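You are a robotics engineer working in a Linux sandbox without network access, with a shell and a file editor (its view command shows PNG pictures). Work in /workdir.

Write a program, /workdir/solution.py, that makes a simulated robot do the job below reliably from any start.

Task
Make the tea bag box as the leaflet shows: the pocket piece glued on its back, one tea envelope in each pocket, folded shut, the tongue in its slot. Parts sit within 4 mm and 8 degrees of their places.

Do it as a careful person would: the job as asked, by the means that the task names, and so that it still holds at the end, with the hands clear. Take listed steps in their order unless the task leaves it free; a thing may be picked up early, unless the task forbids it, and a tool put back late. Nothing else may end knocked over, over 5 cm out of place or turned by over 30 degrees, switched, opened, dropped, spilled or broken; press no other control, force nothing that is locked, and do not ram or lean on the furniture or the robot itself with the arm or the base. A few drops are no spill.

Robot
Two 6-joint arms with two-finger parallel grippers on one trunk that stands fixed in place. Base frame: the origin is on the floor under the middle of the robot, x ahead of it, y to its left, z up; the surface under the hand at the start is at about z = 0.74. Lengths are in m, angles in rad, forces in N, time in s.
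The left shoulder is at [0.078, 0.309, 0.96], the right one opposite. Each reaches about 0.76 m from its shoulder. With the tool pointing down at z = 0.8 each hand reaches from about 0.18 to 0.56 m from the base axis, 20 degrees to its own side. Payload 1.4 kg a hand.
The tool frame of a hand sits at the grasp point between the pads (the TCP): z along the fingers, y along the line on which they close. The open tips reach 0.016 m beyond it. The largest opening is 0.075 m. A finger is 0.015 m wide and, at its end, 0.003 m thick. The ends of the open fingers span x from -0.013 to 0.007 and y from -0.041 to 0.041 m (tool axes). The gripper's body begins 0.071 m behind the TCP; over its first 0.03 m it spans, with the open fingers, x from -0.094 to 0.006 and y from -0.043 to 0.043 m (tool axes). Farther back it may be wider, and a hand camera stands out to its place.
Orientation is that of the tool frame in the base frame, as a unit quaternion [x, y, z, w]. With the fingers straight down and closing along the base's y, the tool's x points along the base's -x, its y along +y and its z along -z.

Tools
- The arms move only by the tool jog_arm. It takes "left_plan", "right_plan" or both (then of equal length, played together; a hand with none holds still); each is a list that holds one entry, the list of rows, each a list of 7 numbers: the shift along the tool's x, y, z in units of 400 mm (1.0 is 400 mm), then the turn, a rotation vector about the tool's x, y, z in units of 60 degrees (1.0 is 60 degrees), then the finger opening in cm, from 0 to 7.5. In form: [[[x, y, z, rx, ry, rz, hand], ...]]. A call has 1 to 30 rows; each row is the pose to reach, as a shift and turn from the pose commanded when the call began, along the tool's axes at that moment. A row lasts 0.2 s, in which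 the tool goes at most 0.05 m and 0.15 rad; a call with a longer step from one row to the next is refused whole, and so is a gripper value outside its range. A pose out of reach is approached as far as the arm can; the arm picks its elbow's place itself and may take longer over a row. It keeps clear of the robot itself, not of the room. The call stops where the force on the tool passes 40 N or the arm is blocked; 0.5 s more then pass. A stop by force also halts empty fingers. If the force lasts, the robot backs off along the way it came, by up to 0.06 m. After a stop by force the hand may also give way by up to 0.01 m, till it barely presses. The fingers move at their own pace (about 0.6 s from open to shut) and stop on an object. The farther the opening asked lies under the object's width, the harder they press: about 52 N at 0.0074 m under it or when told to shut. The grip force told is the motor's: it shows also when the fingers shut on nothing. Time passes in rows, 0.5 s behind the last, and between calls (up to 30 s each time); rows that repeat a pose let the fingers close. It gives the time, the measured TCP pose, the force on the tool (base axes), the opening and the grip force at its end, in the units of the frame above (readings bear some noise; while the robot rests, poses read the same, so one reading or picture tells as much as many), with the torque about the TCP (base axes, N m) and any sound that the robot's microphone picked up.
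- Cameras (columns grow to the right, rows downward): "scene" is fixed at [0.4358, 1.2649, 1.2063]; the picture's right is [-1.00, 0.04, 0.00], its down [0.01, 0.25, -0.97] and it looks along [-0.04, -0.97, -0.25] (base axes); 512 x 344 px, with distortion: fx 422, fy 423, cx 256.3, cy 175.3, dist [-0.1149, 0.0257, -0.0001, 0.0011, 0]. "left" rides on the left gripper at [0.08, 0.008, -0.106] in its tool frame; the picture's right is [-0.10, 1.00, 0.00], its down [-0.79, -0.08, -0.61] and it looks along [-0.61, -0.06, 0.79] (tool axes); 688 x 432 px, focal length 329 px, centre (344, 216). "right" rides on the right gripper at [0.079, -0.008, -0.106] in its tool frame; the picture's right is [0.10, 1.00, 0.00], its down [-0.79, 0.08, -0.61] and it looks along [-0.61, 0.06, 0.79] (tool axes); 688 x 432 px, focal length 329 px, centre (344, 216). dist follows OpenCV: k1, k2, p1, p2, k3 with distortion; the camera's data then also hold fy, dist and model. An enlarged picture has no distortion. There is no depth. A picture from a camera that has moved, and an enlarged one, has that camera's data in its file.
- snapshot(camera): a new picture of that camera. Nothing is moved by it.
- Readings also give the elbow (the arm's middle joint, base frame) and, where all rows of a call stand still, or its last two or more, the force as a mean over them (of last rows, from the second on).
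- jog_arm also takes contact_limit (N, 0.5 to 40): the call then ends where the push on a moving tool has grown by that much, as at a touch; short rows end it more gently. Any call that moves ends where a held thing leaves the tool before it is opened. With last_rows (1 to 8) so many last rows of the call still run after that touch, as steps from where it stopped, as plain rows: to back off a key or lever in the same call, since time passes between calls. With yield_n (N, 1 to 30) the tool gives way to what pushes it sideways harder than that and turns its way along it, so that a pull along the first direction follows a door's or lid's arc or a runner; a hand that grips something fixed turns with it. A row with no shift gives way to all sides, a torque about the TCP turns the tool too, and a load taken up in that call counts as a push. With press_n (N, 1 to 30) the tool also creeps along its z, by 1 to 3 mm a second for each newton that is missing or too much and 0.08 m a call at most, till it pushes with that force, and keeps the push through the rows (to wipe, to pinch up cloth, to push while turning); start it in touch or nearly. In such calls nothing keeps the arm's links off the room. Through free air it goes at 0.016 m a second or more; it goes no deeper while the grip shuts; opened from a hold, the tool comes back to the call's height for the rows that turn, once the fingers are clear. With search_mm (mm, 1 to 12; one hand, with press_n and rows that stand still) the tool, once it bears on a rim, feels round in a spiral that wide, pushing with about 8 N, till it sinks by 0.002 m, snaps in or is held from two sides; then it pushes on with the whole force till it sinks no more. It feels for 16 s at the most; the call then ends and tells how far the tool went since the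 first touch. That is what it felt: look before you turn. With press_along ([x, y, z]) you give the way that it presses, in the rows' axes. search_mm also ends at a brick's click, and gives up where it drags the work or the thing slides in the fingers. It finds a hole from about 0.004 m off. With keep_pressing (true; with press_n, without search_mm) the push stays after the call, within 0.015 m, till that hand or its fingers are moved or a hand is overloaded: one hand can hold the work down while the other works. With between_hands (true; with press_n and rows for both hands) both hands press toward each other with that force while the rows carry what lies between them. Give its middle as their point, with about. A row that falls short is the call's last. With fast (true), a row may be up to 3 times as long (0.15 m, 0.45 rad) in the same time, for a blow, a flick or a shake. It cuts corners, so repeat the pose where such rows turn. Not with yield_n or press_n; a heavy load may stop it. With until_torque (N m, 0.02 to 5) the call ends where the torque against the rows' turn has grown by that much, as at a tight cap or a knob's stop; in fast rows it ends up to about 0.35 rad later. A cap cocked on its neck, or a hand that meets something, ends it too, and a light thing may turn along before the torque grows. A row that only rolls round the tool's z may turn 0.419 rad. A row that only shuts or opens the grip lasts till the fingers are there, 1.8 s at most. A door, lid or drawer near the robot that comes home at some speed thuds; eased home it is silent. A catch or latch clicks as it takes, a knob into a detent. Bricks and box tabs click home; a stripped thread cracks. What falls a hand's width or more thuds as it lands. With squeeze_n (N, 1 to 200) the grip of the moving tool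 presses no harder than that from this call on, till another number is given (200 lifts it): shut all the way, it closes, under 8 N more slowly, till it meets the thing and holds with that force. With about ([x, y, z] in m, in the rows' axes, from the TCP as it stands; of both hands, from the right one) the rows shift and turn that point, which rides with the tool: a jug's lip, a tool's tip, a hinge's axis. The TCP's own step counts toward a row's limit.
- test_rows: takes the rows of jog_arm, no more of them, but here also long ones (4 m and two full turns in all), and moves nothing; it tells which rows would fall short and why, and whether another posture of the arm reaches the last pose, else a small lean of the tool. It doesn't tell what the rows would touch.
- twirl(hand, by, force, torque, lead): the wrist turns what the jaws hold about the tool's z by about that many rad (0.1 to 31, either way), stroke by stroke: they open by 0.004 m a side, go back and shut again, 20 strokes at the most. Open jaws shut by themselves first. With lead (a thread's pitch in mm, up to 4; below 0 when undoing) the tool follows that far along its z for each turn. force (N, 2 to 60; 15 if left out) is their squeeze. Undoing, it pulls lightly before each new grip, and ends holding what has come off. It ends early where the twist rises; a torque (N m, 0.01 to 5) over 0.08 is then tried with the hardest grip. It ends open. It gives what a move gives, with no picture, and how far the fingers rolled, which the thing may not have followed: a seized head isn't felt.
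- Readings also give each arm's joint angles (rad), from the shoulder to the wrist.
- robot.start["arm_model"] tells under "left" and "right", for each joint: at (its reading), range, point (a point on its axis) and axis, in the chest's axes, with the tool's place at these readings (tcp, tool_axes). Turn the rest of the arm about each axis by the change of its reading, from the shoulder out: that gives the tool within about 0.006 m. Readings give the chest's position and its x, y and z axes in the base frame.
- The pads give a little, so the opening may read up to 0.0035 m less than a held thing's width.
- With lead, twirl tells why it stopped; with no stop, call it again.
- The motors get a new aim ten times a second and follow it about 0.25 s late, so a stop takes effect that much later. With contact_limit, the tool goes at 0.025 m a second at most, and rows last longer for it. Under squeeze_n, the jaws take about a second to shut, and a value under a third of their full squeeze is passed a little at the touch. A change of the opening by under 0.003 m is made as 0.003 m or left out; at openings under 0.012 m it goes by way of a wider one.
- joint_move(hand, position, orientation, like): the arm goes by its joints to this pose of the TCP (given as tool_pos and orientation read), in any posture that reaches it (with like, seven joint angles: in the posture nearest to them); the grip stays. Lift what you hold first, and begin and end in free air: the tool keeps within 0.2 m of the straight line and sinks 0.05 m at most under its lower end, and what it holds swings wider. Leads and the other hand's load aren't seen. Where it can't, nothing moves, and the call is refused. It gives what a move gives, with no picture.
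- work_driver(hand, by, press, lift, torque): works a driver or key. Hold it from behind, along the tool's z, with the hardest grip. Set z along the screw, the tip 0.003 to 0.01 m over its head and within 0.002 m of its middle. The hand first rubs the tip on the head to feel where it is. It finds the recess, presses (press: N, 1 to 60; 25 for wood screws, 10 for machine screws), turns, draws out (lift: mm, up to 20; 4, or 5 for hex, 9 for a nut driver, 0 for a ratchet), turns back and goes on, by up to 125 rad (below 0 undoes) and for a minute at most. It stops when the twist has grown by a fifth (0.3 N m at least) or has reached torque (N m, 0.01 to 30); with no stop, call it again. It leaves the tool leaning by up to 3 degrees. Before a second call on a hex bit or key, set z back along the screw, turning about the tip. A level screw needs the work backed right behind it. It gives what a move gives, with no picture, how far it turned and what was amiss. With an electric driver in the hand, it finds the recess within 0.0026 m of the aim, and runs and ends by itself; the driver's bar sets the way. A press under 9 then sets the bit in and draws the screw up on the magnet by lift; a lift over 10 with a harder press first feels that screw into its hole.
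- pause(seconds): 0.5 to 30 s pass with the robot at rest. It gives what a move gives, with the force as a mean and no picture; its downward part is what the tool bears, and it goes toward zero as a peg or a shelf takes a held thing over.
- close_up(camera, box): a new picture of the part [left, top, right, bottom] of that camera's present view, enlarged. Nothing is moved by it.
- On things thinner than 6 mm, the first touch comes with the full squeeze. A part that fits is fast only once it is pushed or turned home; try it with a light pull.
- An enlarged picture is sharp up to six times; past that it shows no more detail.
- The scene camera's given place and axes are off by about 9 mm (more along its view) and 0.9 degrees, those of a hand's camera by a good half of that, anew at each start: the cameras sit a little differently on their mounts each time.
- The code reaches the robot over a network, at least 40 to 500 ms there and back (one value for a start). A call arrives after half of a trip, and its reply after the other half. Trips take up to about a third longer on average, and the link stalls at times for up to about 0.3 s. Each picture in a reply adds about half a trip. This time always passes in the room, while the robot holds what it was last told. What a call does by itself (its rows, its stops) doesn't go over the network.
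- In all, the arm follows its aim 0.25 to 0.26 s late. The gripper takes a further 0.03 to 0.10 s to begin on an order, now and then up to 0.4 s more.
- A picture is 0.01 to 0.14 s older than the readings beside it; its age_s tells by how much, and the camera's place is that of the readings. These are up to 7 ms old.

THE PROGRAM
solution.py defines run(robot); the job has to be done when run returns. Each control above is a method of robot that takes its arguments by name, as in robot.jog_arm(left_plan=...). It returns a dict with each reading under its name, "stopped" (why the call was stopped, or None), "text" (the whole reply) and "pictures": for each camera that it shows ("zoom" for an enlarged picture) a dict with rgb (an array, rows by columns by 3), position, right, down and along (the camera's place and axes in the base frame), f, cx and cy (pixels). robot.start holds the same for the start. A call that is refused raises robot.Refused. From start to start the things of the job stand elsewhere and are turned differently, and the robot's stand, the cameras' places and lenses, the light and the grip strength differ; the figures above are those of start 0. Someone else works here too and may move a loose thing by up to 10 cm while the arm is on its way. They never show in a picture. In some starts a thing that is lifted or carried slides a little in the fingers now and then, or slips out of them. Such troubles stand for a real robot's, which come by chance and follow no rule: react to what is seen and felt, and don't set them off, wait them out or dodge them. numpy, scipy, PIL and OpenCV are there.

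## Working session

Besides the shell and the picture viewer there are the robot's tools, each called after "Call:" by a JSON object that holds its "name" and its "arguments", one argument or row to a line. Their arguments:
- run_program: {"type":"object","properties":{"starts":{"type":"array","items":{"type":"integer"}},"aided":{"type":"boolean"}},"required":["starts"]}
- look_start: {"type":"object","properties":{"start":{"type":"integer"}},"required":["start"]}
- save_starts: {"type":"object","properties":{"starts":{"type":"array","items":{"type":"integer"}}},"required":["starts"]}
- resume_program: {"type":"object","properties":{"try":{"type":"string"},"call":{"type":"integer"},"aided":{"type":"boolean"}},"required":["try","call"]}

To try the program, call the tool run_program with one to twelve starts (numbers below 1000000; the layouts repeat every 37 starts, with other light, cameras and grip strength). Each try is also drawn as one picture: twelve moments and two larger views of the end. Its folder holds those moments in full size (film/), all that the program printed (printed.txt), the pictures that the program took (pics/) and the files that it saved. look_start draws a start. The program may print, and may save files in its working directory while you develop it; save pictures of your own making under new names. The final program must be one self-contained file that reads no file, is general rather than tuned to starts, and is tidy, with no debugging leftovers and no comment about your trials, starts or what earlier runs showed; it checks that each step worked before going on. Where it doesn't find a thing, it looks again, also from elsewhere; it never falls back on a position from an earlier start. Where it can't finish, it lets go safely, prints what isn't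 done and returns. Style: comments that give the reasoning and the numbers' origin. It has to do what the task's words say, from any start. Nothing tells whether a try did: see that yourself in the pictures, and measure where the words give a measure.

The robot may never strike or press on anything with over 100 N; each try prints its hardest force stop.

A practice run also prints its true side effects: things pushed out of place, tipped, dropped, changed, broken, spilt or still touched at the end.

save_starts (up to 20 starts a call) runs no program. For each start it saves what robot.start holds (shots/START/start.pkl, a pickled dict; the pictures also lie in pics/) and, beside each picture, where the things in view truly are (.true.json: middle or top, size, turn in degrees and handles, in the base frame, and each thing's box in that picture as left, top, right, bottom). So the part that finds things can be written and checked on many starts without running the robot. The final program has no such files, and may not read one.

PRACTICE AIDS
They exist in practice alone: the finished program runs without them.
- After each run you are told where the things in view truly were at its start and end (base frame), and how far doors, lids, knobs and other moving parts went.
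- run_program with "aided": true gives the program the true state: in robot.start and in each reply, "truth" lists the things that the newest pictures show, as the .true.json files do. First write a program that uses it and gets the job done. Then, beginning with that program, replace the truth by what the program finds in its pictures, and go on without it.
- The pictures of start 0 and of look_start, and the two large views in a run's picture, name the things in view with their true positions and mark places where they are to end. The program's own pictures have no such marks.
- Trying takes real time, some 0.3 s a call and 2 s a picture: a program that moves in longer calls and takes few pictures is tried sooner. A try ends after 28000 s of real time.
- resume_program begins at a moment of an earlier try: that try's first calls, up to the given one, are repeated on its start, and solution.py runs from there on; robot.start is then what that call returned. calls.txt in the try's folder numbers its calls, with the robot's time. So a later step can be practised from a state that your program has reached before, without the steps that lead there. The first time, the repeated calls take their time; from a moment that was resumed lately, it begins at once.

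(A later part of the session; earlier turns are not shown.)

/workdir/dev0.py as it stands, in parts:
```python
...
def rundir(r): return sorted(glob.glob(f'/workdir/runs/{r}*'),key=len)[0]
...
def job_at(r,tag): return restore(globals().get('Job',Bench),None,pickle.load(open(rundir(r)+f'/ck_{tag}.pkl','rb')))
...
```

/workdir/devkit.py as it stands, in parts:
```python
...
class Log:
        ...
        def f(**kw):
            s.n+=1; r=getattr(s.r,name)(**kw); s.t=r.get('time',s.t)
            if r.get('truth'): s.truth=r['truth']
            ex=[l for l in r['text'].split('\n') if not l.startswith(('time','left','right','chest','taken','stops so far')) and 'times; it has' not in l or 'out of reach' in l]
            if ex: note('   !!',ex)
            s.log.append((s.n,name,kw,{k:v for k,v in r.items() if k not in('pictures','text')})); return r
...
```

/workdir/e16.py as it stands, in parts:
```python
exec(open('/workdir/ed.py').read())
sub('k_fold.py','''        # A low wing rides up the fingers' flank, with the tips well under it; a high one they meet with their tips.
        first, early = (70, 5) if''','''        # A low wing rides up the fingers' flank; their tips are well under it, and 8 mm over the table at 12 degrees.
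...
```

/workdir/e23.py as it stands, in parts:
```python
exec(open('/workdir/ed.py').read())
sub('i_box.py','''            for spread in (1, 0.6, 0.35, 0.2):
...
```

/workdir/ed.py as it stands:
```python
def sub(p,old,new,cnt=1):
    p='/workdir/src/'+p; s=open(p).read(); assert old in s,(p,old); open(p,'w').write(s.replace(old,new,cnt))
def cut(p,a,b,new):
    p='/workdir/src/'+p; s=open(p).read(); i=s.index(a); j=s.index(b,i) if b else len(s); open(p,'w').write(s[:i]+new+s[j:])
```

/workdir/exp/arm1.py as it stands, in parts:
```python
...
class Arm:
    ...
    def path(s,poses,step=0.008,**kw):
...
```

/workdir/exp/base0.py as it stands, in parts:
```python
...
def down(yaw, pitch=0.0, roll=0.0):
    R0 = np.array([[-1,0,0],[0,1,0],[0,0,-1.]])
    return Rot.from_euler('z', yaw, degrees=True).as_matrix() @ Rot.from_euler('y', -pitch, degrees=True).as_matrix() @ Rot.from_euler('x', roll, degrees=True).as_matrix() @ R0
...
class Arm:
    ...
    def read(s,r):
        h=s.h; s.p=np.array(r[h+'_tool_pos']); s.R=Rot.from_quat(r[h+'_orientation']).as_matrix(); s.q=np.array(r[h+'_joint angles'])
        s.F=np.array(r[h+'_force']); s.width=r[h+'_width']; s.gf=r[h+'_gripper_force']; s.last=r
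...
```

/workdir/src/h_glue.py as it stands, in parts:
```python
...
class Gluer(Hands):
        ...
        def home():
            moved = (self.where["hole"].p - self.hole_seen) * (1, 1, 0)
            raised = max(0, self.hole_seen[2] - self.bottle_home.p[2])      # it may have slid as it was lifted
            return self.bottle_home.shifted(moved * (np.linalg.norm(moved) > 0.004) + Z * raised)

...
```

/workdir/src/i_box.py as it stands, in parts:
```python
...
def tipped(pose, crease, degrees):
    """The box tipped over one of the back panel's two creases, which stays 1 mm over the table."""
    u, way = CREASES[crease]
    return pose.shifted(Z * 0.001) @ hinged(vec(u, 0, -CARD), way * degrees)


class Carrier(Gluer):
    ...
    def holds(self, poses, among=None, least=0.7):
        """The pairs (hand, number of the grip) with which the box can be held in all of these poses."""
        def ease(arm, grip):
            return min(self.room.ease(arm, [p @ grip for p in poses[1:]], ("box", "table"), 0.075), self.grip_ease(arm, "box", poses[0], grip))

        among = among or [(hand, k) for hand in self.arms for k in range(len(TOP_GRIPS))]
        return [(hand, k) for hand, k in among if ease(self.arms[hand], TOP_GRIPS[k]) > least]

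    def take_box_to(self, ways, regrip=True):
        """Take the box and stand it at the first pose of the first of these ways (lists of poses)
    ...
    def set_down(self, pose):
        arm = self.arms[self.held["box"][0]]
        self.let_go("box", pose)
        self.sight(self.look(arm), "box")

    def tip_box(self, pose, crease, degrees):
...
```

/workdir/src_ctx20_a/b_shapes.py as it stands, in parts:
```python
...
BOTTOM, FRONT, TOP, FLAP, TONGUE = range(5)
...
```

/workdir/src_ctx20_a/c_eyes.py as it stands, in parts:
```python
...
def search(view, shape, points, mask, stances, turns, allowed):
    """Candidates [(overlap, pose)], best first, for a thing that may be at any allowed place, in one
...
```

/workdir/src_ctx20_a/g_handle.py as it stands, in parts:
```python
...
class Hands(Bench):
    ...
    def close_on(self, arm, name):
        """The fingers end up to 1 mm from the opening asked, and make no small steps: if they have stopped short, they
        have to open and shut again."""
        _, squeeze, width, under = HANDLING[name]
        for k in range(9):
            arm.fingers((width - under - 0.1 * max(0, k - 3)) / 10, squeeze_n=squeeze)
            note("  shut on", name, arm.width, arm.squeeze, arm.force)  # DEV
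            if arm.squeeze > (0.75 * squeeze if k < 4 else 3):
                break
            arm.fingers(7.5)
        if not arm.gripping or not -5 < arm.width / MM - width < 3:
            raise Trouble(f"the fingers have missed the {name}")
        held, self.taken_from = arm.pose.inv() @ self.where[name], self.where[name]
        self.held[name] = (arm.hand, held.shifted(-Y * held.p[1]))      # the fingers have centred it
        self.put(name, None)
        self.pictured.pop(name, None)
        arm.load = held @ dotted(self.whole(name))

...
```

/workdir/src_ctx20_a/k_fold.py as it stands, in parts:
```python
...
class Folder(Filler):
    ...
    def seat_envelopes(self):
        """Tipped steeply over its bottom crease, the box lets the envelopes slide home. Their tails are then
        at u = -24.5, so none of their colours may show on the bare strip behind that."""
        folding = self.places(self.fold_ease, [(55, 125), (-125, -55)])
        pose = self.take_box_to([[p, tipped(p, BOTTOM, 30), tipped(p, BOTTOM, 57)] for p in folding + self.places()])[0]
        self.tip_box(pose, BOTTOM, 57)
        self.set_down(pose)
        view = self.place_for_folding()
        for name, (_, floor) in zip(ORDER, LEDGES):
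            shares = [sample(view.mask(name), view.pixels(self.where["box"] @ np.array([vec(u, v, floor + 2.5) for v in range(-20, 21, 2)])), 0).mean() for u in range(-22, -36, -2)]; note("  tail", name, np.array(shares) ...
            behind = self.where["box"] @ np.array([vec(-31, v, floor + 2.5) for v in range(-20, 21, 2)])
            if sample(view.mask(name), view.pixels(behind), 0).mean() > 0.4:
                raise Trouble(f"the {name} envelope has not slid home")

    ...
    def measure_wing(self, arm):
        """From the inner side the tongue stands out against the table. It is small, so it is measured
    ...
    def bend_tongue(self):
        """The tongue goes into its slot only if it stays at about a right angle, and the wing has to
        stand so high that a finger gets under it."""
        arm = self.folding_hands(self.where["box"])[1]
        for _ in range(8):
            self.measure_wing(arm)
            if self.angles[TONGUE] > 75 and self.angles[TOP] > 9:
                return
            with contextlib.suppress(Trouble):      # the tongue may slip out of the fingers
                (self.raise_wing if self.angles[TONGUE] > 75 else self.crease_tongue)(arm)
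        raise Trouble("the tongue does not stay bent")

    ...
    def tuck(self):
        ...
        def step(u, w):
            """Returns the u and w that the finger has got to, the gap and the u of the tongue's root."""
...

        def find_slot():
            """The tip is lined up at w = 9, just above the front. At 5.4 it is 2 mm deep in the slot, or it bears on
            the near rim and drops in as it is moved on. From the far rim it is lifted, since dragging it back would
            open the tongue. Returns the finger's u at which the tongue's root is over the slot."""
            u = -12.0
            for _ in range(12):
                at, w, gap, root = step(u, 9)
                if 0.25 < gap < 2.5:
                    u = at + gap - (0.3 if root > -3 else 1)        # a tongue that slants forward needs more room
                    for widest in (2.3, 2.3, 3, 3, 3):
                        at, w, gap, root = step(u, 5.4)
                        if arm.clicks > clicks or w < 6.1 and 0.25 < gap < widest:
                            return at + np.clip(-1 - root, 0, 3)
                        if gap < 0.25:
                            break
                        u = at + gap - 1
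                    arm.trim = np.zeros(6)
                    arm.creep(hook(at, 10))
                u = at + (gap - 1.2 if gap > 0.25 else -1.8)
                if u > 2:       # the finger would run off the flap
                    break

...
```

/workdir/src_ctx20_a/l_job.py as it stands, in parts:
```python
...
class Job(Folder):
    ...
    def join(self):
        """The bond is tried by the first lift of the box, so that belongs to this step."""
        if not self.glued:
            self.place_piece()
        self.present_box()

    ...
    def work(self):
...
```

```bash
cd /workdir; cat f; for r in 90 92 93; do echo == $r; grep "wing\|tuck\|home \|click\|  shut 0\|slot" runs/118_start$r/out.txt | grep -v "home \[" | sed 's/box=[^ ]* *[^ ]* *[^ ]*\/[^ ]*//' | cut -c1-190 | grep -v "  slot" | tail -17; done; for d in runs/106_* runs/115_* runs/118_* runs/10[2-5]_*; do grep "  shut 0" $d/out.txt | tail -1 | grep -o "tongue=[0-9.]*" ; done | tr '\n' ' '
```

```text
#!/bin/bash
# folding lines of a run
for d in $(ls -d /workdir/runs/${1}*); do echo "== $(basename $d)"; grep -E "  wing|  tuck|  home [0-9.]+ [0-9]|heard|!!|TROUBLE|CRASH|END|  shut [0-9]" $d/out.txt | sed -e 's/box=[^/]*\/[^/]*\/0//' -e 's/front=[^ ]*//; s/bottom=[^ ]*//; s/^#\([0-9]*\) t[0-9]* */\1 /' | tail -${2:-20} | cut -c1-140; done
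== 90
#792 t916 DONE slide the envelopes home  piece=[383. -55. 759.]/19.0/0 envelope=[386. -64. 745.]/19.0/0 envelope=[385. -64. 754.]/19.0/0 envelope=[387. -64. 763.]/19.0/0 glue=[543. 270. 814.
#864 t984   wing [12. 1. 4.] 0.7725 [12. 1. 5.] 0.7831 [ 11. 2. 108.] 0.4094  bottom=91.2 front=89.5 tongue=-0.0 flap=1.3 top=11.9
#920 t1037   wing [ 5. -0. 5.] 0.2834 [ 5. -1. 92.] 0.9128 [ 5. -1. 92.] 0.906  bottom=91.2 front=89.6 tongue=90.8 flap=-0.1 top=5.1
#947 t1064   wing [14. 1. 5.] 0.2083 [12. 4. 91.] 0.916 [12. 3. 92.] 0.9091  bottom=91.2 front=89.6 tongue=90.8 flap=1.3 top=13.4
#1017 t1127   tuck -12.0 9 [-11.01 10.42 8.74] gap 0.0 root -1.5922  tongue=90.8 flap=75.9 front=89.6 bottom=91.2 top=88.9 [-1.6 0.5 1.2]
#1023 t1131   tuck -12.8124 9 [-15.13 9.46 9.48] gap 0.9 root -5.5354  tongue=75.0 flap=79.9 bottom=91.2 front=89.6 top=83.9 [ 2.4 -2.5 -0.4]
#1030 t1136   tuck -15.2308 5.4 [-14.49 11.19 5.86] gap 2.0 root -4.4707  tongue=72.5 flap=88.3 bottom=91.2 front=89.6 top=83.1 [-2.6 1.2 1. ]
#1032 t1138   home 0 5.2 [-4.54 11.55 4.22]  tongue=72.5 flap=90.0 front=89.6 bottom=91.2 top=86.1
#1034 t1139   home 0.5 4.4 [-4.28 11.39 3.69]  tongue=72.5 flap=91.3 front=89.6 bottom=91.2 top=86.1
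#1036 t1140   home 1 3.4 [-4.19 11.36 3.68]  tongue=72.5 flap=91.5 front=89.6 bottom=91.2 top=86.0
#1037 t1141    !! ['heard: click']
#1038 t1141   home 2.5 3.4 [-3.42 10.66 3.09]  tongue=72.5 flap=92.2 front=89.6 bottom=91.2 top=86.4
#1045 t1148   shut 0.0 0.8411 1  bottom=91.2 front=89.6 tongue=72.5 flap=92.2 top=90.2
#1048 t1153   shut 0.0 0.8411 1  flap=92.2 tongue=72.5 front=89.6 top=90.2 bottom=91.2
== 92
#744 t1228 DONE slide the envelopes home  piece=[376.  14. 759.]/-5.0/0 envelope=[374.   5. 745.]/-5.0/0 envelope=[377.   5. 754.]/-6.0/0 envelope=[373.   6. 763.]/-5.0/0 glue=[416. 348. 814
#827 t1336   wing [11. 2. 6.] 0.7872 [11. 1. 7.] 0.7853 [ 11. 3. 106.] 0.4054  front=89.8 bottom=91.0 tongue=0.7 flap=1.2 top=11.6
#886 t1412   wing [ 5. 3. 41.] 0.3351 [ 4. -0. 82.] 0.8987 [ 4. -0. 82.] 0.8931  front=89.8 bottom=91.0 tongue=80.5 flap=-0.1 top=5.0
#913 t1448   wing [14. 5. 33.] 0.3027 [13. 1. 81.] 0.9139 [13. 1. 82.] 0.9241  front=89.8 bottom=91.0 tongue=80.6 flap=1.4 top=13.1
#986 t1541   tuck -12.0 9 [-11.7 10.45 8.79] gap 0.0 root -0.3609  tongue=86.8 flap=70.8 front=89.9 bottom=90.9 top=91.0 [ 0.9 -0.4 1.8]
#992 t1548   tuck -13.5021 9 [-13.94 10.2 9.41] gap 0.0 root -3.0256  tongue=82.7 flap=74.1 front=89.9 bottom=90.9 top=87.5 [-2.1 1. 0.6]
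#999 t1556   tuck -15.7398 9 [-16.29 10.03 8.68] gap 2.2 root -5.2333  tongue=80.6 flap=79.8 front=89.9 bottom=90.9 top=83.9 [ 2. -1.4 0.2]
#1005 t1563   tuck -15.0914 5.4 [-15.29 11.45 5.47] gap 2.3 root -3.7419  tongue=78.2 flap=87.5 front=89.9 bottom=90.9 top=84.1 [-0.6 -0.1 1.6]
#1009 t1567   tuck -13.991 5.4 [-14.9 11.39 4.85] gap 2.1 root -3.3344  tongue=73.8 flap=90.0 front=89.9 bottom=90.9 top=84.6 [-1.8 1.6 1.2]
#1011 t1569   home 0 5.2 [-6.58 11.2 4.38]  tongue=73.8 flap=88.8 front=89.9 bottom=90.9 top=85.8
#1013 t1571   home 0.5 4.4 [-6.03 11.17 3.74]  flap=89.9 tongue=73.8 front=89.9 bottom=90.9 top=87.0
#1014 t1573    !! ['heard: click']
#1015 t1573   home 1 3.4 [-4.48 11.11 2.67]  flap=90.7 tongue=73.8 front=89.9 bottom=90.9 top=88.6
#1022 t1583   shut 0.0 0.8273 1  front=89.9 bottom=90.9 tongue=73.8 flap=91.7 top=90.6
#1026 t1590   shut 0.0 0.8304 1  flap=91.7 tongue=73.8 front=89.9 top=90.6 bottom=90.9
== 93
#752 t912 DONE slide the envelopes home  piece=[332. 154. 759.]/8.0/0 envelope=[333. 145. 745.]/8.0/0 envelope=[334. 145. 754.]/8.0/0 envelope=[334. 145. 763.]/8.0/0 glue=[430. 378. 814.]/-8
#834 t990   wing [12. 3. 4.] 0.7766 [12. 2. 6.] 0.7737 [11. 4. 99.] 0.4161  bottom=91.3 front=89.4 tongue=-0.0 flap=1.2 top=12.7
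#891 t1045   wing [4. 1. 4.] 0.2941 [ 4. 1. 90.] 0.9257 [ 4. 1. 90.] 0.9257  bottom=91.3 front=89.4 tongue=89.7 flap=-0.3 top=5.4
#915 t1069   wing [13. 2. 4.] 0.3011 [13. 6. 89.] 0.931 [13. 6. 91.] 0.9448  bottom=91.3 front=89.4 tongue=89.7 flap=1.4 top=14.2
#980 t1129   tuck -12.0 9 [-11.31 10.89 9.81] gap 0.0 root -0.8259  tongue=89.7 flap=67.8 bottom=91.3 front=89.4 top=90.9 [0.5 0.6 2. ]
#984 t1131   tuck -13.1059 9 [-11.75 10.08 8.33] gap 0.0 root -0.1872  tongue=89.7 flap=71.7 front=89.4 bottom=91.3 top=90.7 [ 0. -1.1 0.7]
#988 t1133   tuck -13.5492 9 [-12.74 10.04 8.78] gap 0.0 root -1.2424  tongue=89.7 flap=72.7 bottom=91.3 front=89.4 top=89.5 [ 2. -0.6 0.3]
#994 t1137   tuck -14.5417 9 [-15.45 10.8 9.36] gap 1.8 root -4.1526  tongue=92.2 flap=72.8 bottom=91.3 front=89.4 top=86.0 [-2.1 0.3 1.3]
#1000 t1142   tuck -14.6464 5.4 [-15.39 11.02 4.79] gap 2.1 root -3.1404  flap=90.0 tongue=77.8 front=89.4 bottom=91.3 top=84.5 [ 1.5 -0.1 0.8]
#1002 t1143   home 0 5.2 [-6.96 10.34 4.31]  flap=89.3 tongue=77.8 front=89.4 bottom=91.3 top=85.1
#1004 t1144   home 0.5 4.4 [-6.27 10.94 4.01]  flap=89.0 tongue=77.8 front=89.4 bottom=91.3 top=85.8
#1006 t1145   home 1 3.4 [-5.55 10.94 3.79]  flap=88.7 tongue=77.8 front=89.4 bottom=91.3 top=87.1
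#1008 t1146   home 2.5 3.4 [-3.71 10.8 3.38]  flap=88.3 tongue=77.8 front=89.4 bottom=91.3 top=89.2
#1009 t1147    !! ['heard: click']
#1010 t1147   home 4 3.2 [-3.27 10.81 2.93]  flap=89.1 tongue=77.8 front=89.4 bottom=91.3 top=89.4
#1018 t1155   shut 0.0 0.8053 1  bottom=91.3 front=89.4 tongue=77.8 flap=91.9 top=90.5
#1021 t1160   shut 0.0 0.8142 1  flap=91.9 tongue=77.8 front=89.4 top=90.5 bottom=91.3
tongue=92.7 tongue=93.1 tongue=96.1 tongue=89.2 tongue=93.8 tongue=92.0 tongue=92.7 tongue=95.0 tongue=89.6 tongue=90.7 tongue=93.7 tongue=87.4 tongue=95.9 tongue=92.7 tongue=90.4 tongue=92.3 tongue=90.4 tongue=91.7 tongue=72.5 tongue=92.4 tongue=73.8 tongue=77.8 tongue=87.3 tongue=93.8 tongue=93.0 tongue=91.6 tongue=85.0 tongue=94.0 tongue=91.2 tongue=48.1 tongue=93.3 tongue=37.0 
```

```bash
cd /workdir && cat > t131.py <<'EOF'
import glob,re,numpy as np
for d in sorted(glob.glob('runs/1[01][0-9]_*')):
    try: L=open(d+'/out.txt').read().split('\n')
    except: continue
    for i,l in enumerate(L):
        m=re.search(r'tuck (\S+) 5.4 \[\s*(\S+) (\S+) (\S+)\s*\] gap (\S+) root (\S+)',l)
        if not m: continue
        u,at,_,w,gap,root=map(float,m.groups()); g=lambda k,l=l:float((re.search(k+r'=(-?[\d.]+)',l) or [0,'nan'])[1])
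        h=1.4*w-1.5; al=np.degrees((h-2.4)/30); est=90+al-np.degrees(np.arctan((0.8-gap-root)/h))
        nxt=[x for x in L[i+1:i+6] if 'tuck' in x or 'home' in x][:1]
        if nxt and 'home' in nxt[0]:
            fin=[x for x in L[i:] if '  shut 0' in x][:1]
            print(d[5:],'w %.1f gap %.1f root %.1f est %.0f true %.0f top %.1f flap %.1f'%(w,gap,root,est,g('tongue'),g('top'),g('flap')),'final',fin and (g('tongue',fin[0]),g('top',fin[0])))
EOF
python3 t131.py; grep -h "  wing" runs/11[58]_*/out.txt runs/106_*/out.txt | sed -e 's/box=[^/]*\/[^/]*\/0//' | python3 -c "
import sys,re
o=[]
for l in sys.stdin:
    F=re.findall(r'\[([^\]]*)\] ([\d.]+)',l)[:3]; b=max(F,key=lambda f:float(f[1])); t=float(re.search(r'tongue=(-?[\d.]+)',l)[1])
    if t>20:o.append('%s/%.0f'%(b[0].split()[-1],t))
print(' '.join(o))"; grep -n "TROUBLE\|tail\|roof\|hover\|DONE put" runs/118_start87/out.txt | cut -c1-250 | tail -32
```

```text
104_start55 w 4.6 gap 1.7 root -0.5 est 100 true 93 top 88.6 flap 87.4 final (93.3, 91.6)
105_start55 w 5.2 gap 0.4 root -6.2 est 48 true 39 top 80.2 flap 94.8 final (37.0, 53.0)
106_start35 w 5.2 gap 1.3 root -0.4 est 98 true 92 top 89.3 flap 85.7 final (92.7, 91.8)
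106_start42 w 5.1 gap 2.1 root -0.9 est 100 true 93 top 87.3 flap 87.8 final (93.1, 89.8)
106_start74 w 6.0 gap 1.2 root -0.5 est 98 true 96 top 88.8 flap 81.9 final (96.1, 91.2)
106_start76 w 4.2 gap 2.3 root -1.8 est 91 true 87 top 87.4 flap 89.7 final (93.8, 92.5)
106_start80 w 6.0 gap 0.9 root -0.6 est 95 true 93 top 88.5 flap 82.0 final (92.7, 91.1)
106_start81 w 5.9 gap 0.8 root -0.2 est 97 true 95 top 89.3 flap 81.0 final (95.0, 91.3)
115_start79 w 5.0 gap 1.1 root -0.5 est 94 true 90 top 87.7 flap 87.7 final (89.6, 90.7)
115_start82 w 5.2 gap 1.6 root -1.2 est 93 true 91 top 87.4 flap 85.8 final (90.7, 91.0)
115_start85 w 5.1 gap 1.3 root 0.1 est 102 true 94 top 88.8 flap 86.2 final (93.7, 91.2)
115_start86 w 4.8 gap 2.5 root -1.6 est 97 true 87 top 86.4 flap 89.2 final (87.4, 90.9)
115_start88 w 5.8 gap 1.6 root -0.5 est 100 true 96 top 88.4 flap 82.6 final (95.9, 91.4)
118_start72 w 5.5 gap 1.6 root -1.1 est 94 true 93 top 89.4 flap 81.8 final (92.7, 93.2)
118_start73 w 5.1 gap 1.6 root -0.9 est 95 true 90 top 87.7 flap 86.1 final (90.4, 91.1)
118_start83 w 6.0 gap 1.4 root -1.1 est 94 true 92 top 88.1 flap 82.3 final (92.3, 90.7)
118_start84 w 6.1 gap 2.0 root -1.8 est 94 true 90 top 87.1 flap 84.5 final (90.4, 89.9)
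118_start90 w 5.9 gap 2.0 root -4.5 est 72 true 72 top 83.1 flap 88.3 final (72.5, 90.2)
118_start91 w 5.9 gap 1.3 root -0.6 est 98 true 92 top 88.0 flap 84.5 final (92.4, 88.7)
118_start92 w 4.8 gap 2.1 root -3.3 est 74 true 74 top 84.6 flap 90.0 final (73.8, 90.6)
118_start93 w 4.8 gap 2.1 root -3.1 est 76 true 78 top 84.5 flap 90.0 final (77.8, 90.5)
91./90 91./90 57./58 65./65 72./72 100./98 93./93 67./67 70./70 98./97 92./94 88./87 89./87 100./98 95./94 96./96 92./92 95./94 92./92 100./99 89./92 58./58 97./96 93./92 59./59 96./96 94./92 92./91 91./91 97./97 93./92 82./80 82./81 90./90 91./90 95./96 91./92 94./93 92./93 99./97 94./94 98./97 95./94 98./97 95./94 66./66 98./97 93./92 96./96 93./94 62./62 63./63 96./95 93./93
176:#535 t652   roof green 0.0
178:#537 t655 DONE put the green envelope in box=[409.  47. 741.]/165.0/0 piece=[409.  47. 759.]/164.0/0 envelope=[402.  21. 746.]/164.0/2 envelope=[ 402. -171.  782.]/-87.0/90 envelope=[ 492. -165.  782.]/-87.0/90 glue=[561. 344. 814.]/-75.0/0
200:#615 t744   hover 0.0269 0.9569 [-0.87 0.39 -0.27]
203:#621 t749   hover 0.0 2.5254 [-1.18 2.23 0.25]
206:#629 t755   hover 0.0 0.4619 [ 0.45 0.09 -0.35]
210:#643 t768   roof yellow 0.0
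212:#645 t772 DONE put the yellow envelope in box=[408.  50. 741.]/165.0/0 piece=[408.  50. 759.]/165.0/0 envelope=[401.  25. 746.]/164.0/2 envelope=[403.  23. 754.]/164.0/1 envelope=[ 492. -165.  782.]/-87.0/90 glue=[561. 344. 814.]/-75.0/0
231:#709 t844   hover 0.018 1.6195 [ 1.29 -0.97 1.32]
234:#717 t850   hover 0.018 1.0603 [-0.91 0.54 -1.23]
237:#722 t854   hover 0.0 1.361 [-0.53 1.25 0.74]
241:#735 t866   roof purple 0.0
243:#737 t869 DONE put the purple envelope in box=[408.  53. 741.]/165.0/0 piece=[408.  53. 759.]/164.0/0 envelope=[401.  28. 746.]/163.0/2 envelope=[402.  26. 754.]/164.0/1 envelope=[402.  31. 761.]/165.0/6 glue=[561. 344. 814.]/-75.0/0
270:#828 t1002   tail green [0. 0. 0. 0. 0. 0. 0.] box=[412.  80. 741.]/4.0/0 envelope=[412.  71. 745.]/4.0/0 envelope=[411.  71. 754.]/4.0/0 envelope=[411.  97. 761.]/4.0/9
271:#828 t1002   tail yellow [0. 0. 0. 0. 0. 0. 0.] box=[412.  80. 741.]/4.0/0 envelope=[412.  71. 745.]/4.0/0 envelope=[411.  71. 754.]/4.0/0 envelope=[411.  97. 761.]/4.0/9
272:#828 t1002   tail purple [0. 0. 0. 0. 0.05 1. 1. ] box=[412.  80. 741.]/4.0/0 envelope=[412.  71. 745.]/4.0/0 envelope=[411.  71. 754.]/4.0/0 envelope=[411.  97. 761.]/4.0/9
273:#828 t1002 TROUBLE slide the envelopes home the purple envelope has not slid home box=[412.  80. 741.]/4.0/0 piece=[412.  80. 759.]/4.0/0 envelope=[412.  71. 745.]/4.0/0 envelope=[411.  71. 754.]/4.0/0 envelope=[411.  97. 761.]/4.0/9 top=13.6 fla
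299:#907 t1125   tail green [0. 0. 0. 0. 0. 0. 0.] box=[387.  70. 741.]/12.0/0 envelope=[389.  61. 745.]/12.0/0 envelope=[387.  61. 754.]/12.0/0 envelope=[384.  87. 761.]/12.0/9
300:#907 t1125   tail yellow [0. 0. 0. 0. 0. 0. 0.] box=[387.  70. 741.]/12.0/0 envelope=[389.  61. 745.]/12.0/0 envelope=[387.  61. 754.]/12.0/0 envelope=[384.  87. 761.]/12.0/9
301:#907 t1125   tail purple [0. 0. 0. 0. 0.05 1. 1. ] box=[387.  70. 741.]/12.0/0 envelope=[389.  61. 745.]/12.0/0 envelope=[387.  61. 754.]/12.0/0 envelope=[384.  87. 761.]/12.0/9
302:#907 t1125 TROUBLE slide the envelopes home the purple envelope has not slid home box=[387.  70. 741.]/12.0/0 piece=[387.  70. 759.]/12.0/0 envelope=[389.  61. 745.]/12.0/0 envelope=[387.  61. 754.]/12.0/0 envelope=[384.  87. 761.]/12.0/9 top=13.
319:#959 t1208   tail green [0. 0. 0. 0. 0. 0. 0.] box=[328.  65. 741.]/-1.0/0 envelope=[327.  56. 745.]/-1.0/0 envelope=[325.  56. 754.]/-1.0/0 envelope=[328.  82. 761.]/-1.0/9
320:#959 t1208   tail yellow [0. 0. 0. 0. 0. 0. 0.] box=[328.  65. 741.]/-1.0/0 envelope=[327.  56. 745.]/-1.0/0 envelope=[325.  56. 754.]/-1.0/0 envelope=[328.  82. 761.]/-1.0/9
321:#959 t1208   tail purple [0. 0. 0. 0. 0.1 1. 1. ] box=[328.  65. 741.]/-1.0/0 envelope=[327.  56. 745.]/-1.0/0 envelope=[325.  56. 754.]/-1.0/0 envelope=[328.  82. 761.]/-1.0/9
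322:#959 t1208 TROUBLE slide the envelopes home the purple envelope has not slid home box=[328.  65. 741.]/-1.0/0 piece=[328.  65. 759.]/-1.0/0 envelope=[327.  56. 745.]/-1.0/0 envelope=[325.  56. 754.]/-1.0/0 envelope=[328.  82. 761.]/-1.0/9 top=13.
339:#1008 t1288   tail green [0. 0. 0. 0. 0. 0. 0.] box=[328.  65. 741.]/0.0/0 envelope=[327.  56. 745.]/0.0/0 envelope=[326.  56. 754.]/0.0/0 envelope=[328.  83. 761.]/0.0/9
340:#1008 t1288   tail yellow [0. 0. 0. 0. 0. 0. 0.] box=[328.  65. 741.]/0.0/0 envelope=[327.  56. 745.]/0.0/0 envelope=[326.  56. 754.]/0.0/0 envelope=[328.  83. 761.]/0.0/9
341:#1008 t1288   tail purple [0. 0. 0. 0. 0.1 1. 1. ] box=[328.  65. 741.]/0.0/0 envelope=[327.  56. 745.]/0.0/0 envelope=[326.  56. 754.]/0.0/0 envelope=[328.  83. 761.]/0.0/9
342:#1008 t1288 TROUBLE slide the envelopes home the purple envelope has not slid home box=[328.  65. 741.]/0.0/0 piece=[328.  65. 759.]/0.0/0 envelope=[327.  56. 745.]/0.0/0 envelope=[326.  56. 754.]/0.0/0 envelope=[328.  83. 761.]/0.0/9 top=13.1 fl
360:#1062 t1373   tail green [0. 0. 0. 0. 0. 0. 0.] box=[329.  66. 741.]/0.0/0 envelope=[328.  57. 745.]/-1.0/0 envelope=[326.  57. 754.]/-1.0/0 envelope=[329.  83. 761.]/-1.0/9
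361:#1062 t1373   tail yellow [0. 0. 0. 0. 0. 0. 0.] box=[329.  66. 741.]/0.0/0 envelope=[328.  57. 745.]/-1.0/0 envelope=[326.  57. 754.]/-1.0/0 envelope=[329.  83. 761.]/-1.0/9
362:#1062 t1373   tail purple [0. 0. 0. 0. 0.1 1. 1. ] box=[329.  66. 741.]/0.0/0 envelope=[328.  57. 745.]/-1.0/0 envelope=[326.  57. 754.]/-1.0/0 envelope=[329.  83. 761.]/-1.0/9
363:#1062 t1373 TROUBLE slide the envelopes home the purple envelope has not slid home box=[329.  66. 741.]/0.0/0 piece=[329.  66. 759.]/-1.0/0 envelope=[328.  57. 745.]/-1.0/0 envelope=[326.  57. 754.]/-1.0/0 envelope=[329.  83. 761.]/-1.0/9 top=13.
```

```bash
cd /workdir && cat src/j_fill.py; grep -n "LEDGES\s*=" -B3 -A3 src/*.py | head -30
```

```text
# ------------------------------------------------------------------------------------------------
# Steps 3 to 5: an envelope goes into each pocket.
# ------------------------------------------------------------------------------------------------
# In the rack an envelope is taken by its side edges from the label's side. Held so, the fingers would
# reach under it, so it is laid down and taken again at its tail, by the fingers' lowest corner.
RACK_GRIPS = [grip_at(vec(-3, 0, 9), vec(-22, 0, 0), 180, pitch - 90) for pitch in (40, 35, 30, 25, 18, 10, 0, -8)]
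TAIL_GRIP = grip_at(TOE, vec(-30, 0, -2.2), 0, 36)
FLAT_GRIPS = [grip_at(TOE, vec(-8 if yaw == 0 else 8, 0, -2.2), yaw, pitch) for pitch in (10, 25, 0) for yaw in (0, 180)]


def entering(pocket, u, lift, dip):
    """An envelope's pose in the box's frame: the lower edge of its nose at u, lift (mm) over the
    pocket's floor, and its nose down by dip degrees."""
    R = about(Y, dip)
    return Pose(vec(u, 0, LEDGES[pocket][1] + lift) - R @ vec(34, 0, -2.5), R)


def way_in(pocket):
    """Aslant onto the ledge before the pocket's mouth, which forgives 3 mm along the way, and along the
    floor, until the fingers are 2 mm from the side walls."""
    mouth = MOUTHS[pocket]
    return [entering(pocket, mouth - 12, 6.8, 9), entering(pocket, mouth + 2, -0.5, 9),
            entering(pocket, mouth + 6, 0, 7), entering(pocket, (9, 10.5, 13)[pocket], 0.4, 5)]


class Filler(Carrier):
    def filling_ease(self, box):
        return self.room.ease(self.right, [box @ way_in(k)[i] @ TAIL_GRIP for k in (0, 2) for i in (0, -1)], ("box", "table"), 0.075)

    def present_box(self):
        """Leave the box with its mouths toward the right hand and its top wing raised by about 12 degrees. Springy card
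        is tipped a second time and farther, but not once it holds an envelope, which would slide out."""
        tilt = 32 + max(0, self.angles[TOP]) if self.angles[TOP] < 8.5 and all(self.where[name] for name in ORDER) else 0
        if not tilt and self.filling_ease(self.where["box"]) > 0.4:
            return
        places = sorted(self.places(self.filling_ease, [(0, 110)]),
                        key=lambda p: np.linalg.norm(p.p[:2] - (0.34, self.middle)) + abs(p.yaw - 70) / 600)
        pose = self.take_box_to([[p, tipped(p, TOP, tilt)] for p in places])[0]
        arm = self.arms[self.held["box"][0]]
        if tilt:
            self.tip_box(pose, TOP, tilt)
        self.set_down(pose)
        self.measure_creases(self.close_look(arm, "box"))
        self.park(self.left)

    def fill(self, name):
        if name not in self.held:
            self.present_box()
        self.lay_ready(name, (self.where["box"] @ vec(-60, -110, 0))[:2], self.right, [TAIL_GRIP], RACK_GRIPS, FLAT_GRIPS)
        self.present_box()
        self.take(self.right, name, [TAIL_GRIP])
        self.check_held(name)
        self.insert(name)

    def over_roof(self, view, name):
        """Whether an envelope's colour shows on its pocket's roof, beside the notch."""
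        pocket = ORDER.index(name)
        roof = np.array([vec(MOUTHS[pocket] + 3.5, side * v, ROOFS[pocket]) for v in range(20, 25) for side in (-1, 1)])
        share = sample(view.mask(name), view.pixels(self.where["box"] @ roof), 0).mean()
        note("  roof", name, share)  # DEV
        return share > 0.5

    def push_in(self, name, way):
        """The box is light and is pushed along by up to 10 mm, so a picture has to show the envelope's nose under the
        roof. How far does not matter, since it is slid home later, and more pushing would only wedge it."""
        arm = self.right
        arm.creep(*(self.tool_for(name, self.where["box"] @ pose) for pose in way), step=0.003)
        for _ in range(3):
            view = self.look(arm)
            past = self.past(view, name)
            self.put("box", max((locate([past], BOX, "card", self.where["box"] @ Pose(vec(u, 0, 0)), UNMOVED, points=self.whole("box"))
                                 for u in (0, 5, 10)), key=lambda entry: entry[1])[0])
            self.sight(past, "box")
            depth = (self.where["box"].inv() @ arm.pose @ self.held[name][1] @ vec(34, 0, 0))[0] / MM - MOUTHS[ORDER.index(name)]
            note("  depth", depth, tr("envelope", "box"))  # DEV
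            if self.over_roof(view, name):
                break
            if depth > 2.5:
                return
            arm.creep(arm.goal.shifted(self.where["box"].R @ vec(5, 0, -0.5)), step=0.003)
        raise Trouble(f"the {name} envelope has not gone into its pocket")

    def insert(self, name):
        """The side walls leave the envelope 3 mm on either side, so it is lined up while it is over them."""
        arm, pocket = self.right, ORDER.index(name)
        way, held = way_in(pocket), self.held[name][1]
        self.hover(name, "box", lambda: self.where["box"] @ way[0], (((37 - LEDGES[pocket][1]) * MM, 0.0013), (0.0, 0.002)))
        note(tr("envelope", "box"))  # DEV
        if np.linalg.norm(self.held[name][1].minus(held)[3:]) > 0.2:
            raise Trouble(f"the {name} envelope has turned in the fingers")
        try:
            self.push_in(name, way)
        except Trouble:
            arm.creep(*(self.tool_for(name, self.where["box"] @ pose) for pose in way[-2::-1]), step=0.008)
            raise
        self.let_go(name, None)
        note(tr("envelope", "box"))  # DEV
src/b_shapes.py-9-# ------------------------------------------------------------------------------------------------
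src/b_shapes.py-10-TABLE = 0.74
src/b_shapes.py-11-CARD = 1.5
src/b_shapes.py:12:LEDGES = ((-7.5, 0.8), (-7.5, 10.1), (-1.5, 19.0))    # u where each pocket's floor begins, w of it
src/b_shapes.py-13-MOUTHS = (-7.5, -1.5, 4.7)                            # u where each pocket's roof begins
src/b_shapes.py-14-ROOFS = (9.7, 18.6, 27.4)                             # and its w
src/b_shapes.py-15-ORDER = ("green", "yellow", "purple")                 # the leaflet's steps 3 to 5, lowest pocket first
```

```bash
cd /workdir && cat > e24.py <<'EOF'
exec(open('/workdir/ed.py').read())
cut('k_fold.py','''        """Tipped steeply over its bottom crease''','''        self.set_down(pose)
        view = self.place_for''','''        """Tipped steeply over its bottom crease, the box lets the envelopes slide home. Their tails are then at u = -24.5, so
        none of their colours may show on the bare strip behind that. One whose tail has dropped wedges itself
        between ledge and roof, so a second time the box is stood nearly on end."""
        places = self.places(self.fold_ease, [(55, 125), (-125, -55)]) + self.places()
        pose, _, steepest = self.take_box_to([[p, tipped(p, BOTTOM, 30), tipped(p, BOTTOM, degrees)]
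                                              for degrees in ((57,) if self.angles[BOTTOM] < 15 else (82, 75, 68)) for p in places])
        self.tip_box(pose, BOTTOM, np.degrees(np.arccos(steepest.R[2, 2])))
''')
sub('k_fold.py','''        for _ in range(8):
            self.measure_wing(arm)
            if self.angles[TONGUE] > 75 and self.angles[TOP] > 9:
                return
            with contextlib.suppress(Trouble):      # the tongue may slip out of the fingers
                (self.raise_wing if self.angles[TONGUE] > 75 else self.crease_tongue)(arm)''','''        for k in range(9):
            self.measure_wing(arm)
            bent = self.angles[TONGUE] > (85 if k < 6 else 78)
            if bent and self.angles[TOP] > 9:
                return
            with contextlib.suppress(Trouble):      # the tongue may slip out of the fingers
                (self.raise_wing if bent else self.crease_tongue)(arm)''')
sub('k_fold.py','''                            return at + np.clip(-1 - root, 0, 3)
''','''                            return at + np.clip(-1 - root, 0, 3) if root > -2.2 else set_upright(at, root)
''')
sub('k_fold.py','''        def find_slot():''','''        def set_upright(at, root):
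            """With its root so far back, the tongue has been opened by the near rim. The far rim shuts it again if the
            flap is carried on before it is down. Too much does no harm, since the tongue springs back to square."""
            farthest = at - root + 4
            for _ in range(5):
                if root > 0.4 or at > farthest or arm.clicks > clicks:
                    break
                at, _, _, root = step(at + np.clip(1.4 - root, 1.5, 3.5), 5.3)
            return at

        def find_slot():''')
EOF
python3 e24.py; cat > t132.py <<'EOF'
exec(open('dev0.py').read())
import time
for r in ('118_start87','118_start72','118_start84','118_start93','118_start90'):
    job=job_at(r,'s8') if os.path.exists(rundir(r)+'/ck_s8.pkl') else job_at(r,'s7')
    t=time.time(); places=job.places(job.fold_ease,[(55,125),(-125,-55)])+job.places()
    now=job.holds([job.where['box']],least=.8)
    print(r,len(places),now)
    for d in (82,75,68):
        t=time.time(); w=next(((k,h) for k,p in enumerate(places) for h in [job.holds([p,tipped(p,BOTTOM,30),tipped(p,BOTTOM,d)],now)] if h),None); print('  ',d,w,round(time.time()-t,1))
EOF
python3 t132.py; cat > m2.py <<'EOF'
def main(job):
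    job.first=7; job.work()
EOF
python3 build.py m2.py 118_start87 s7
```

```text
  places 1.0863
  places 1.0
118_start87 256 [('left', 0), ('left', 1), ('left', 2), ('left', 3), ('left', 4), ('left', 5), ('left', 7), ('right', 2), ('right', 6)]
   82 None 4.8
   75 None 5.0
   68 (23, [('left', 2), ('left', 5)]) 0.3
  places 0.2323
  places 1.0
118_start72 203 [('left', 1), ('left', 3), ('left', 7), ('right', 0), ('right', 2), ('right', 4), ('right', 5), ('right', 6)]
   82 None 3.9
   75 (106, [('right', 6)]) 2.2
   68 (3, [('right', 5)]) 0.1
  places 1.5
  places 1.0
118_start84 395 [('left', 0), ('left', 1), ('left', 2), ('left', 4), ('left', 5), ('left', 6)]
   82 None 6.0
   75 (113, [('left', 6)]) 1.8
   68 (4, [('left', 6)]) 0.1
  places 0.3613
  places 1.0
118_start93 244 [('left', 0), ('left', 2), ('left', 4), ('left', 6), ('right', 3), ('right', 7)]
   82 None 2.3
   75 (70, [('left', 6)]) 0.4
   68 (70, [('left', 2), ('left', 6)]) 0.5
  places 1.4172
  places 1.0
118_start90 511 [('left', 2), ('left', 6), ('right', 0), ('right', 1), ('right', 2), ('right', 3), ('right', 4), ('right', 5), ('right', 7)]
   82 None 10.6
   75 (258, [('left', 6)]) 6.5
   68 (0, [('right', 5)]) 0.0
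resume 118_start87 call 737
```

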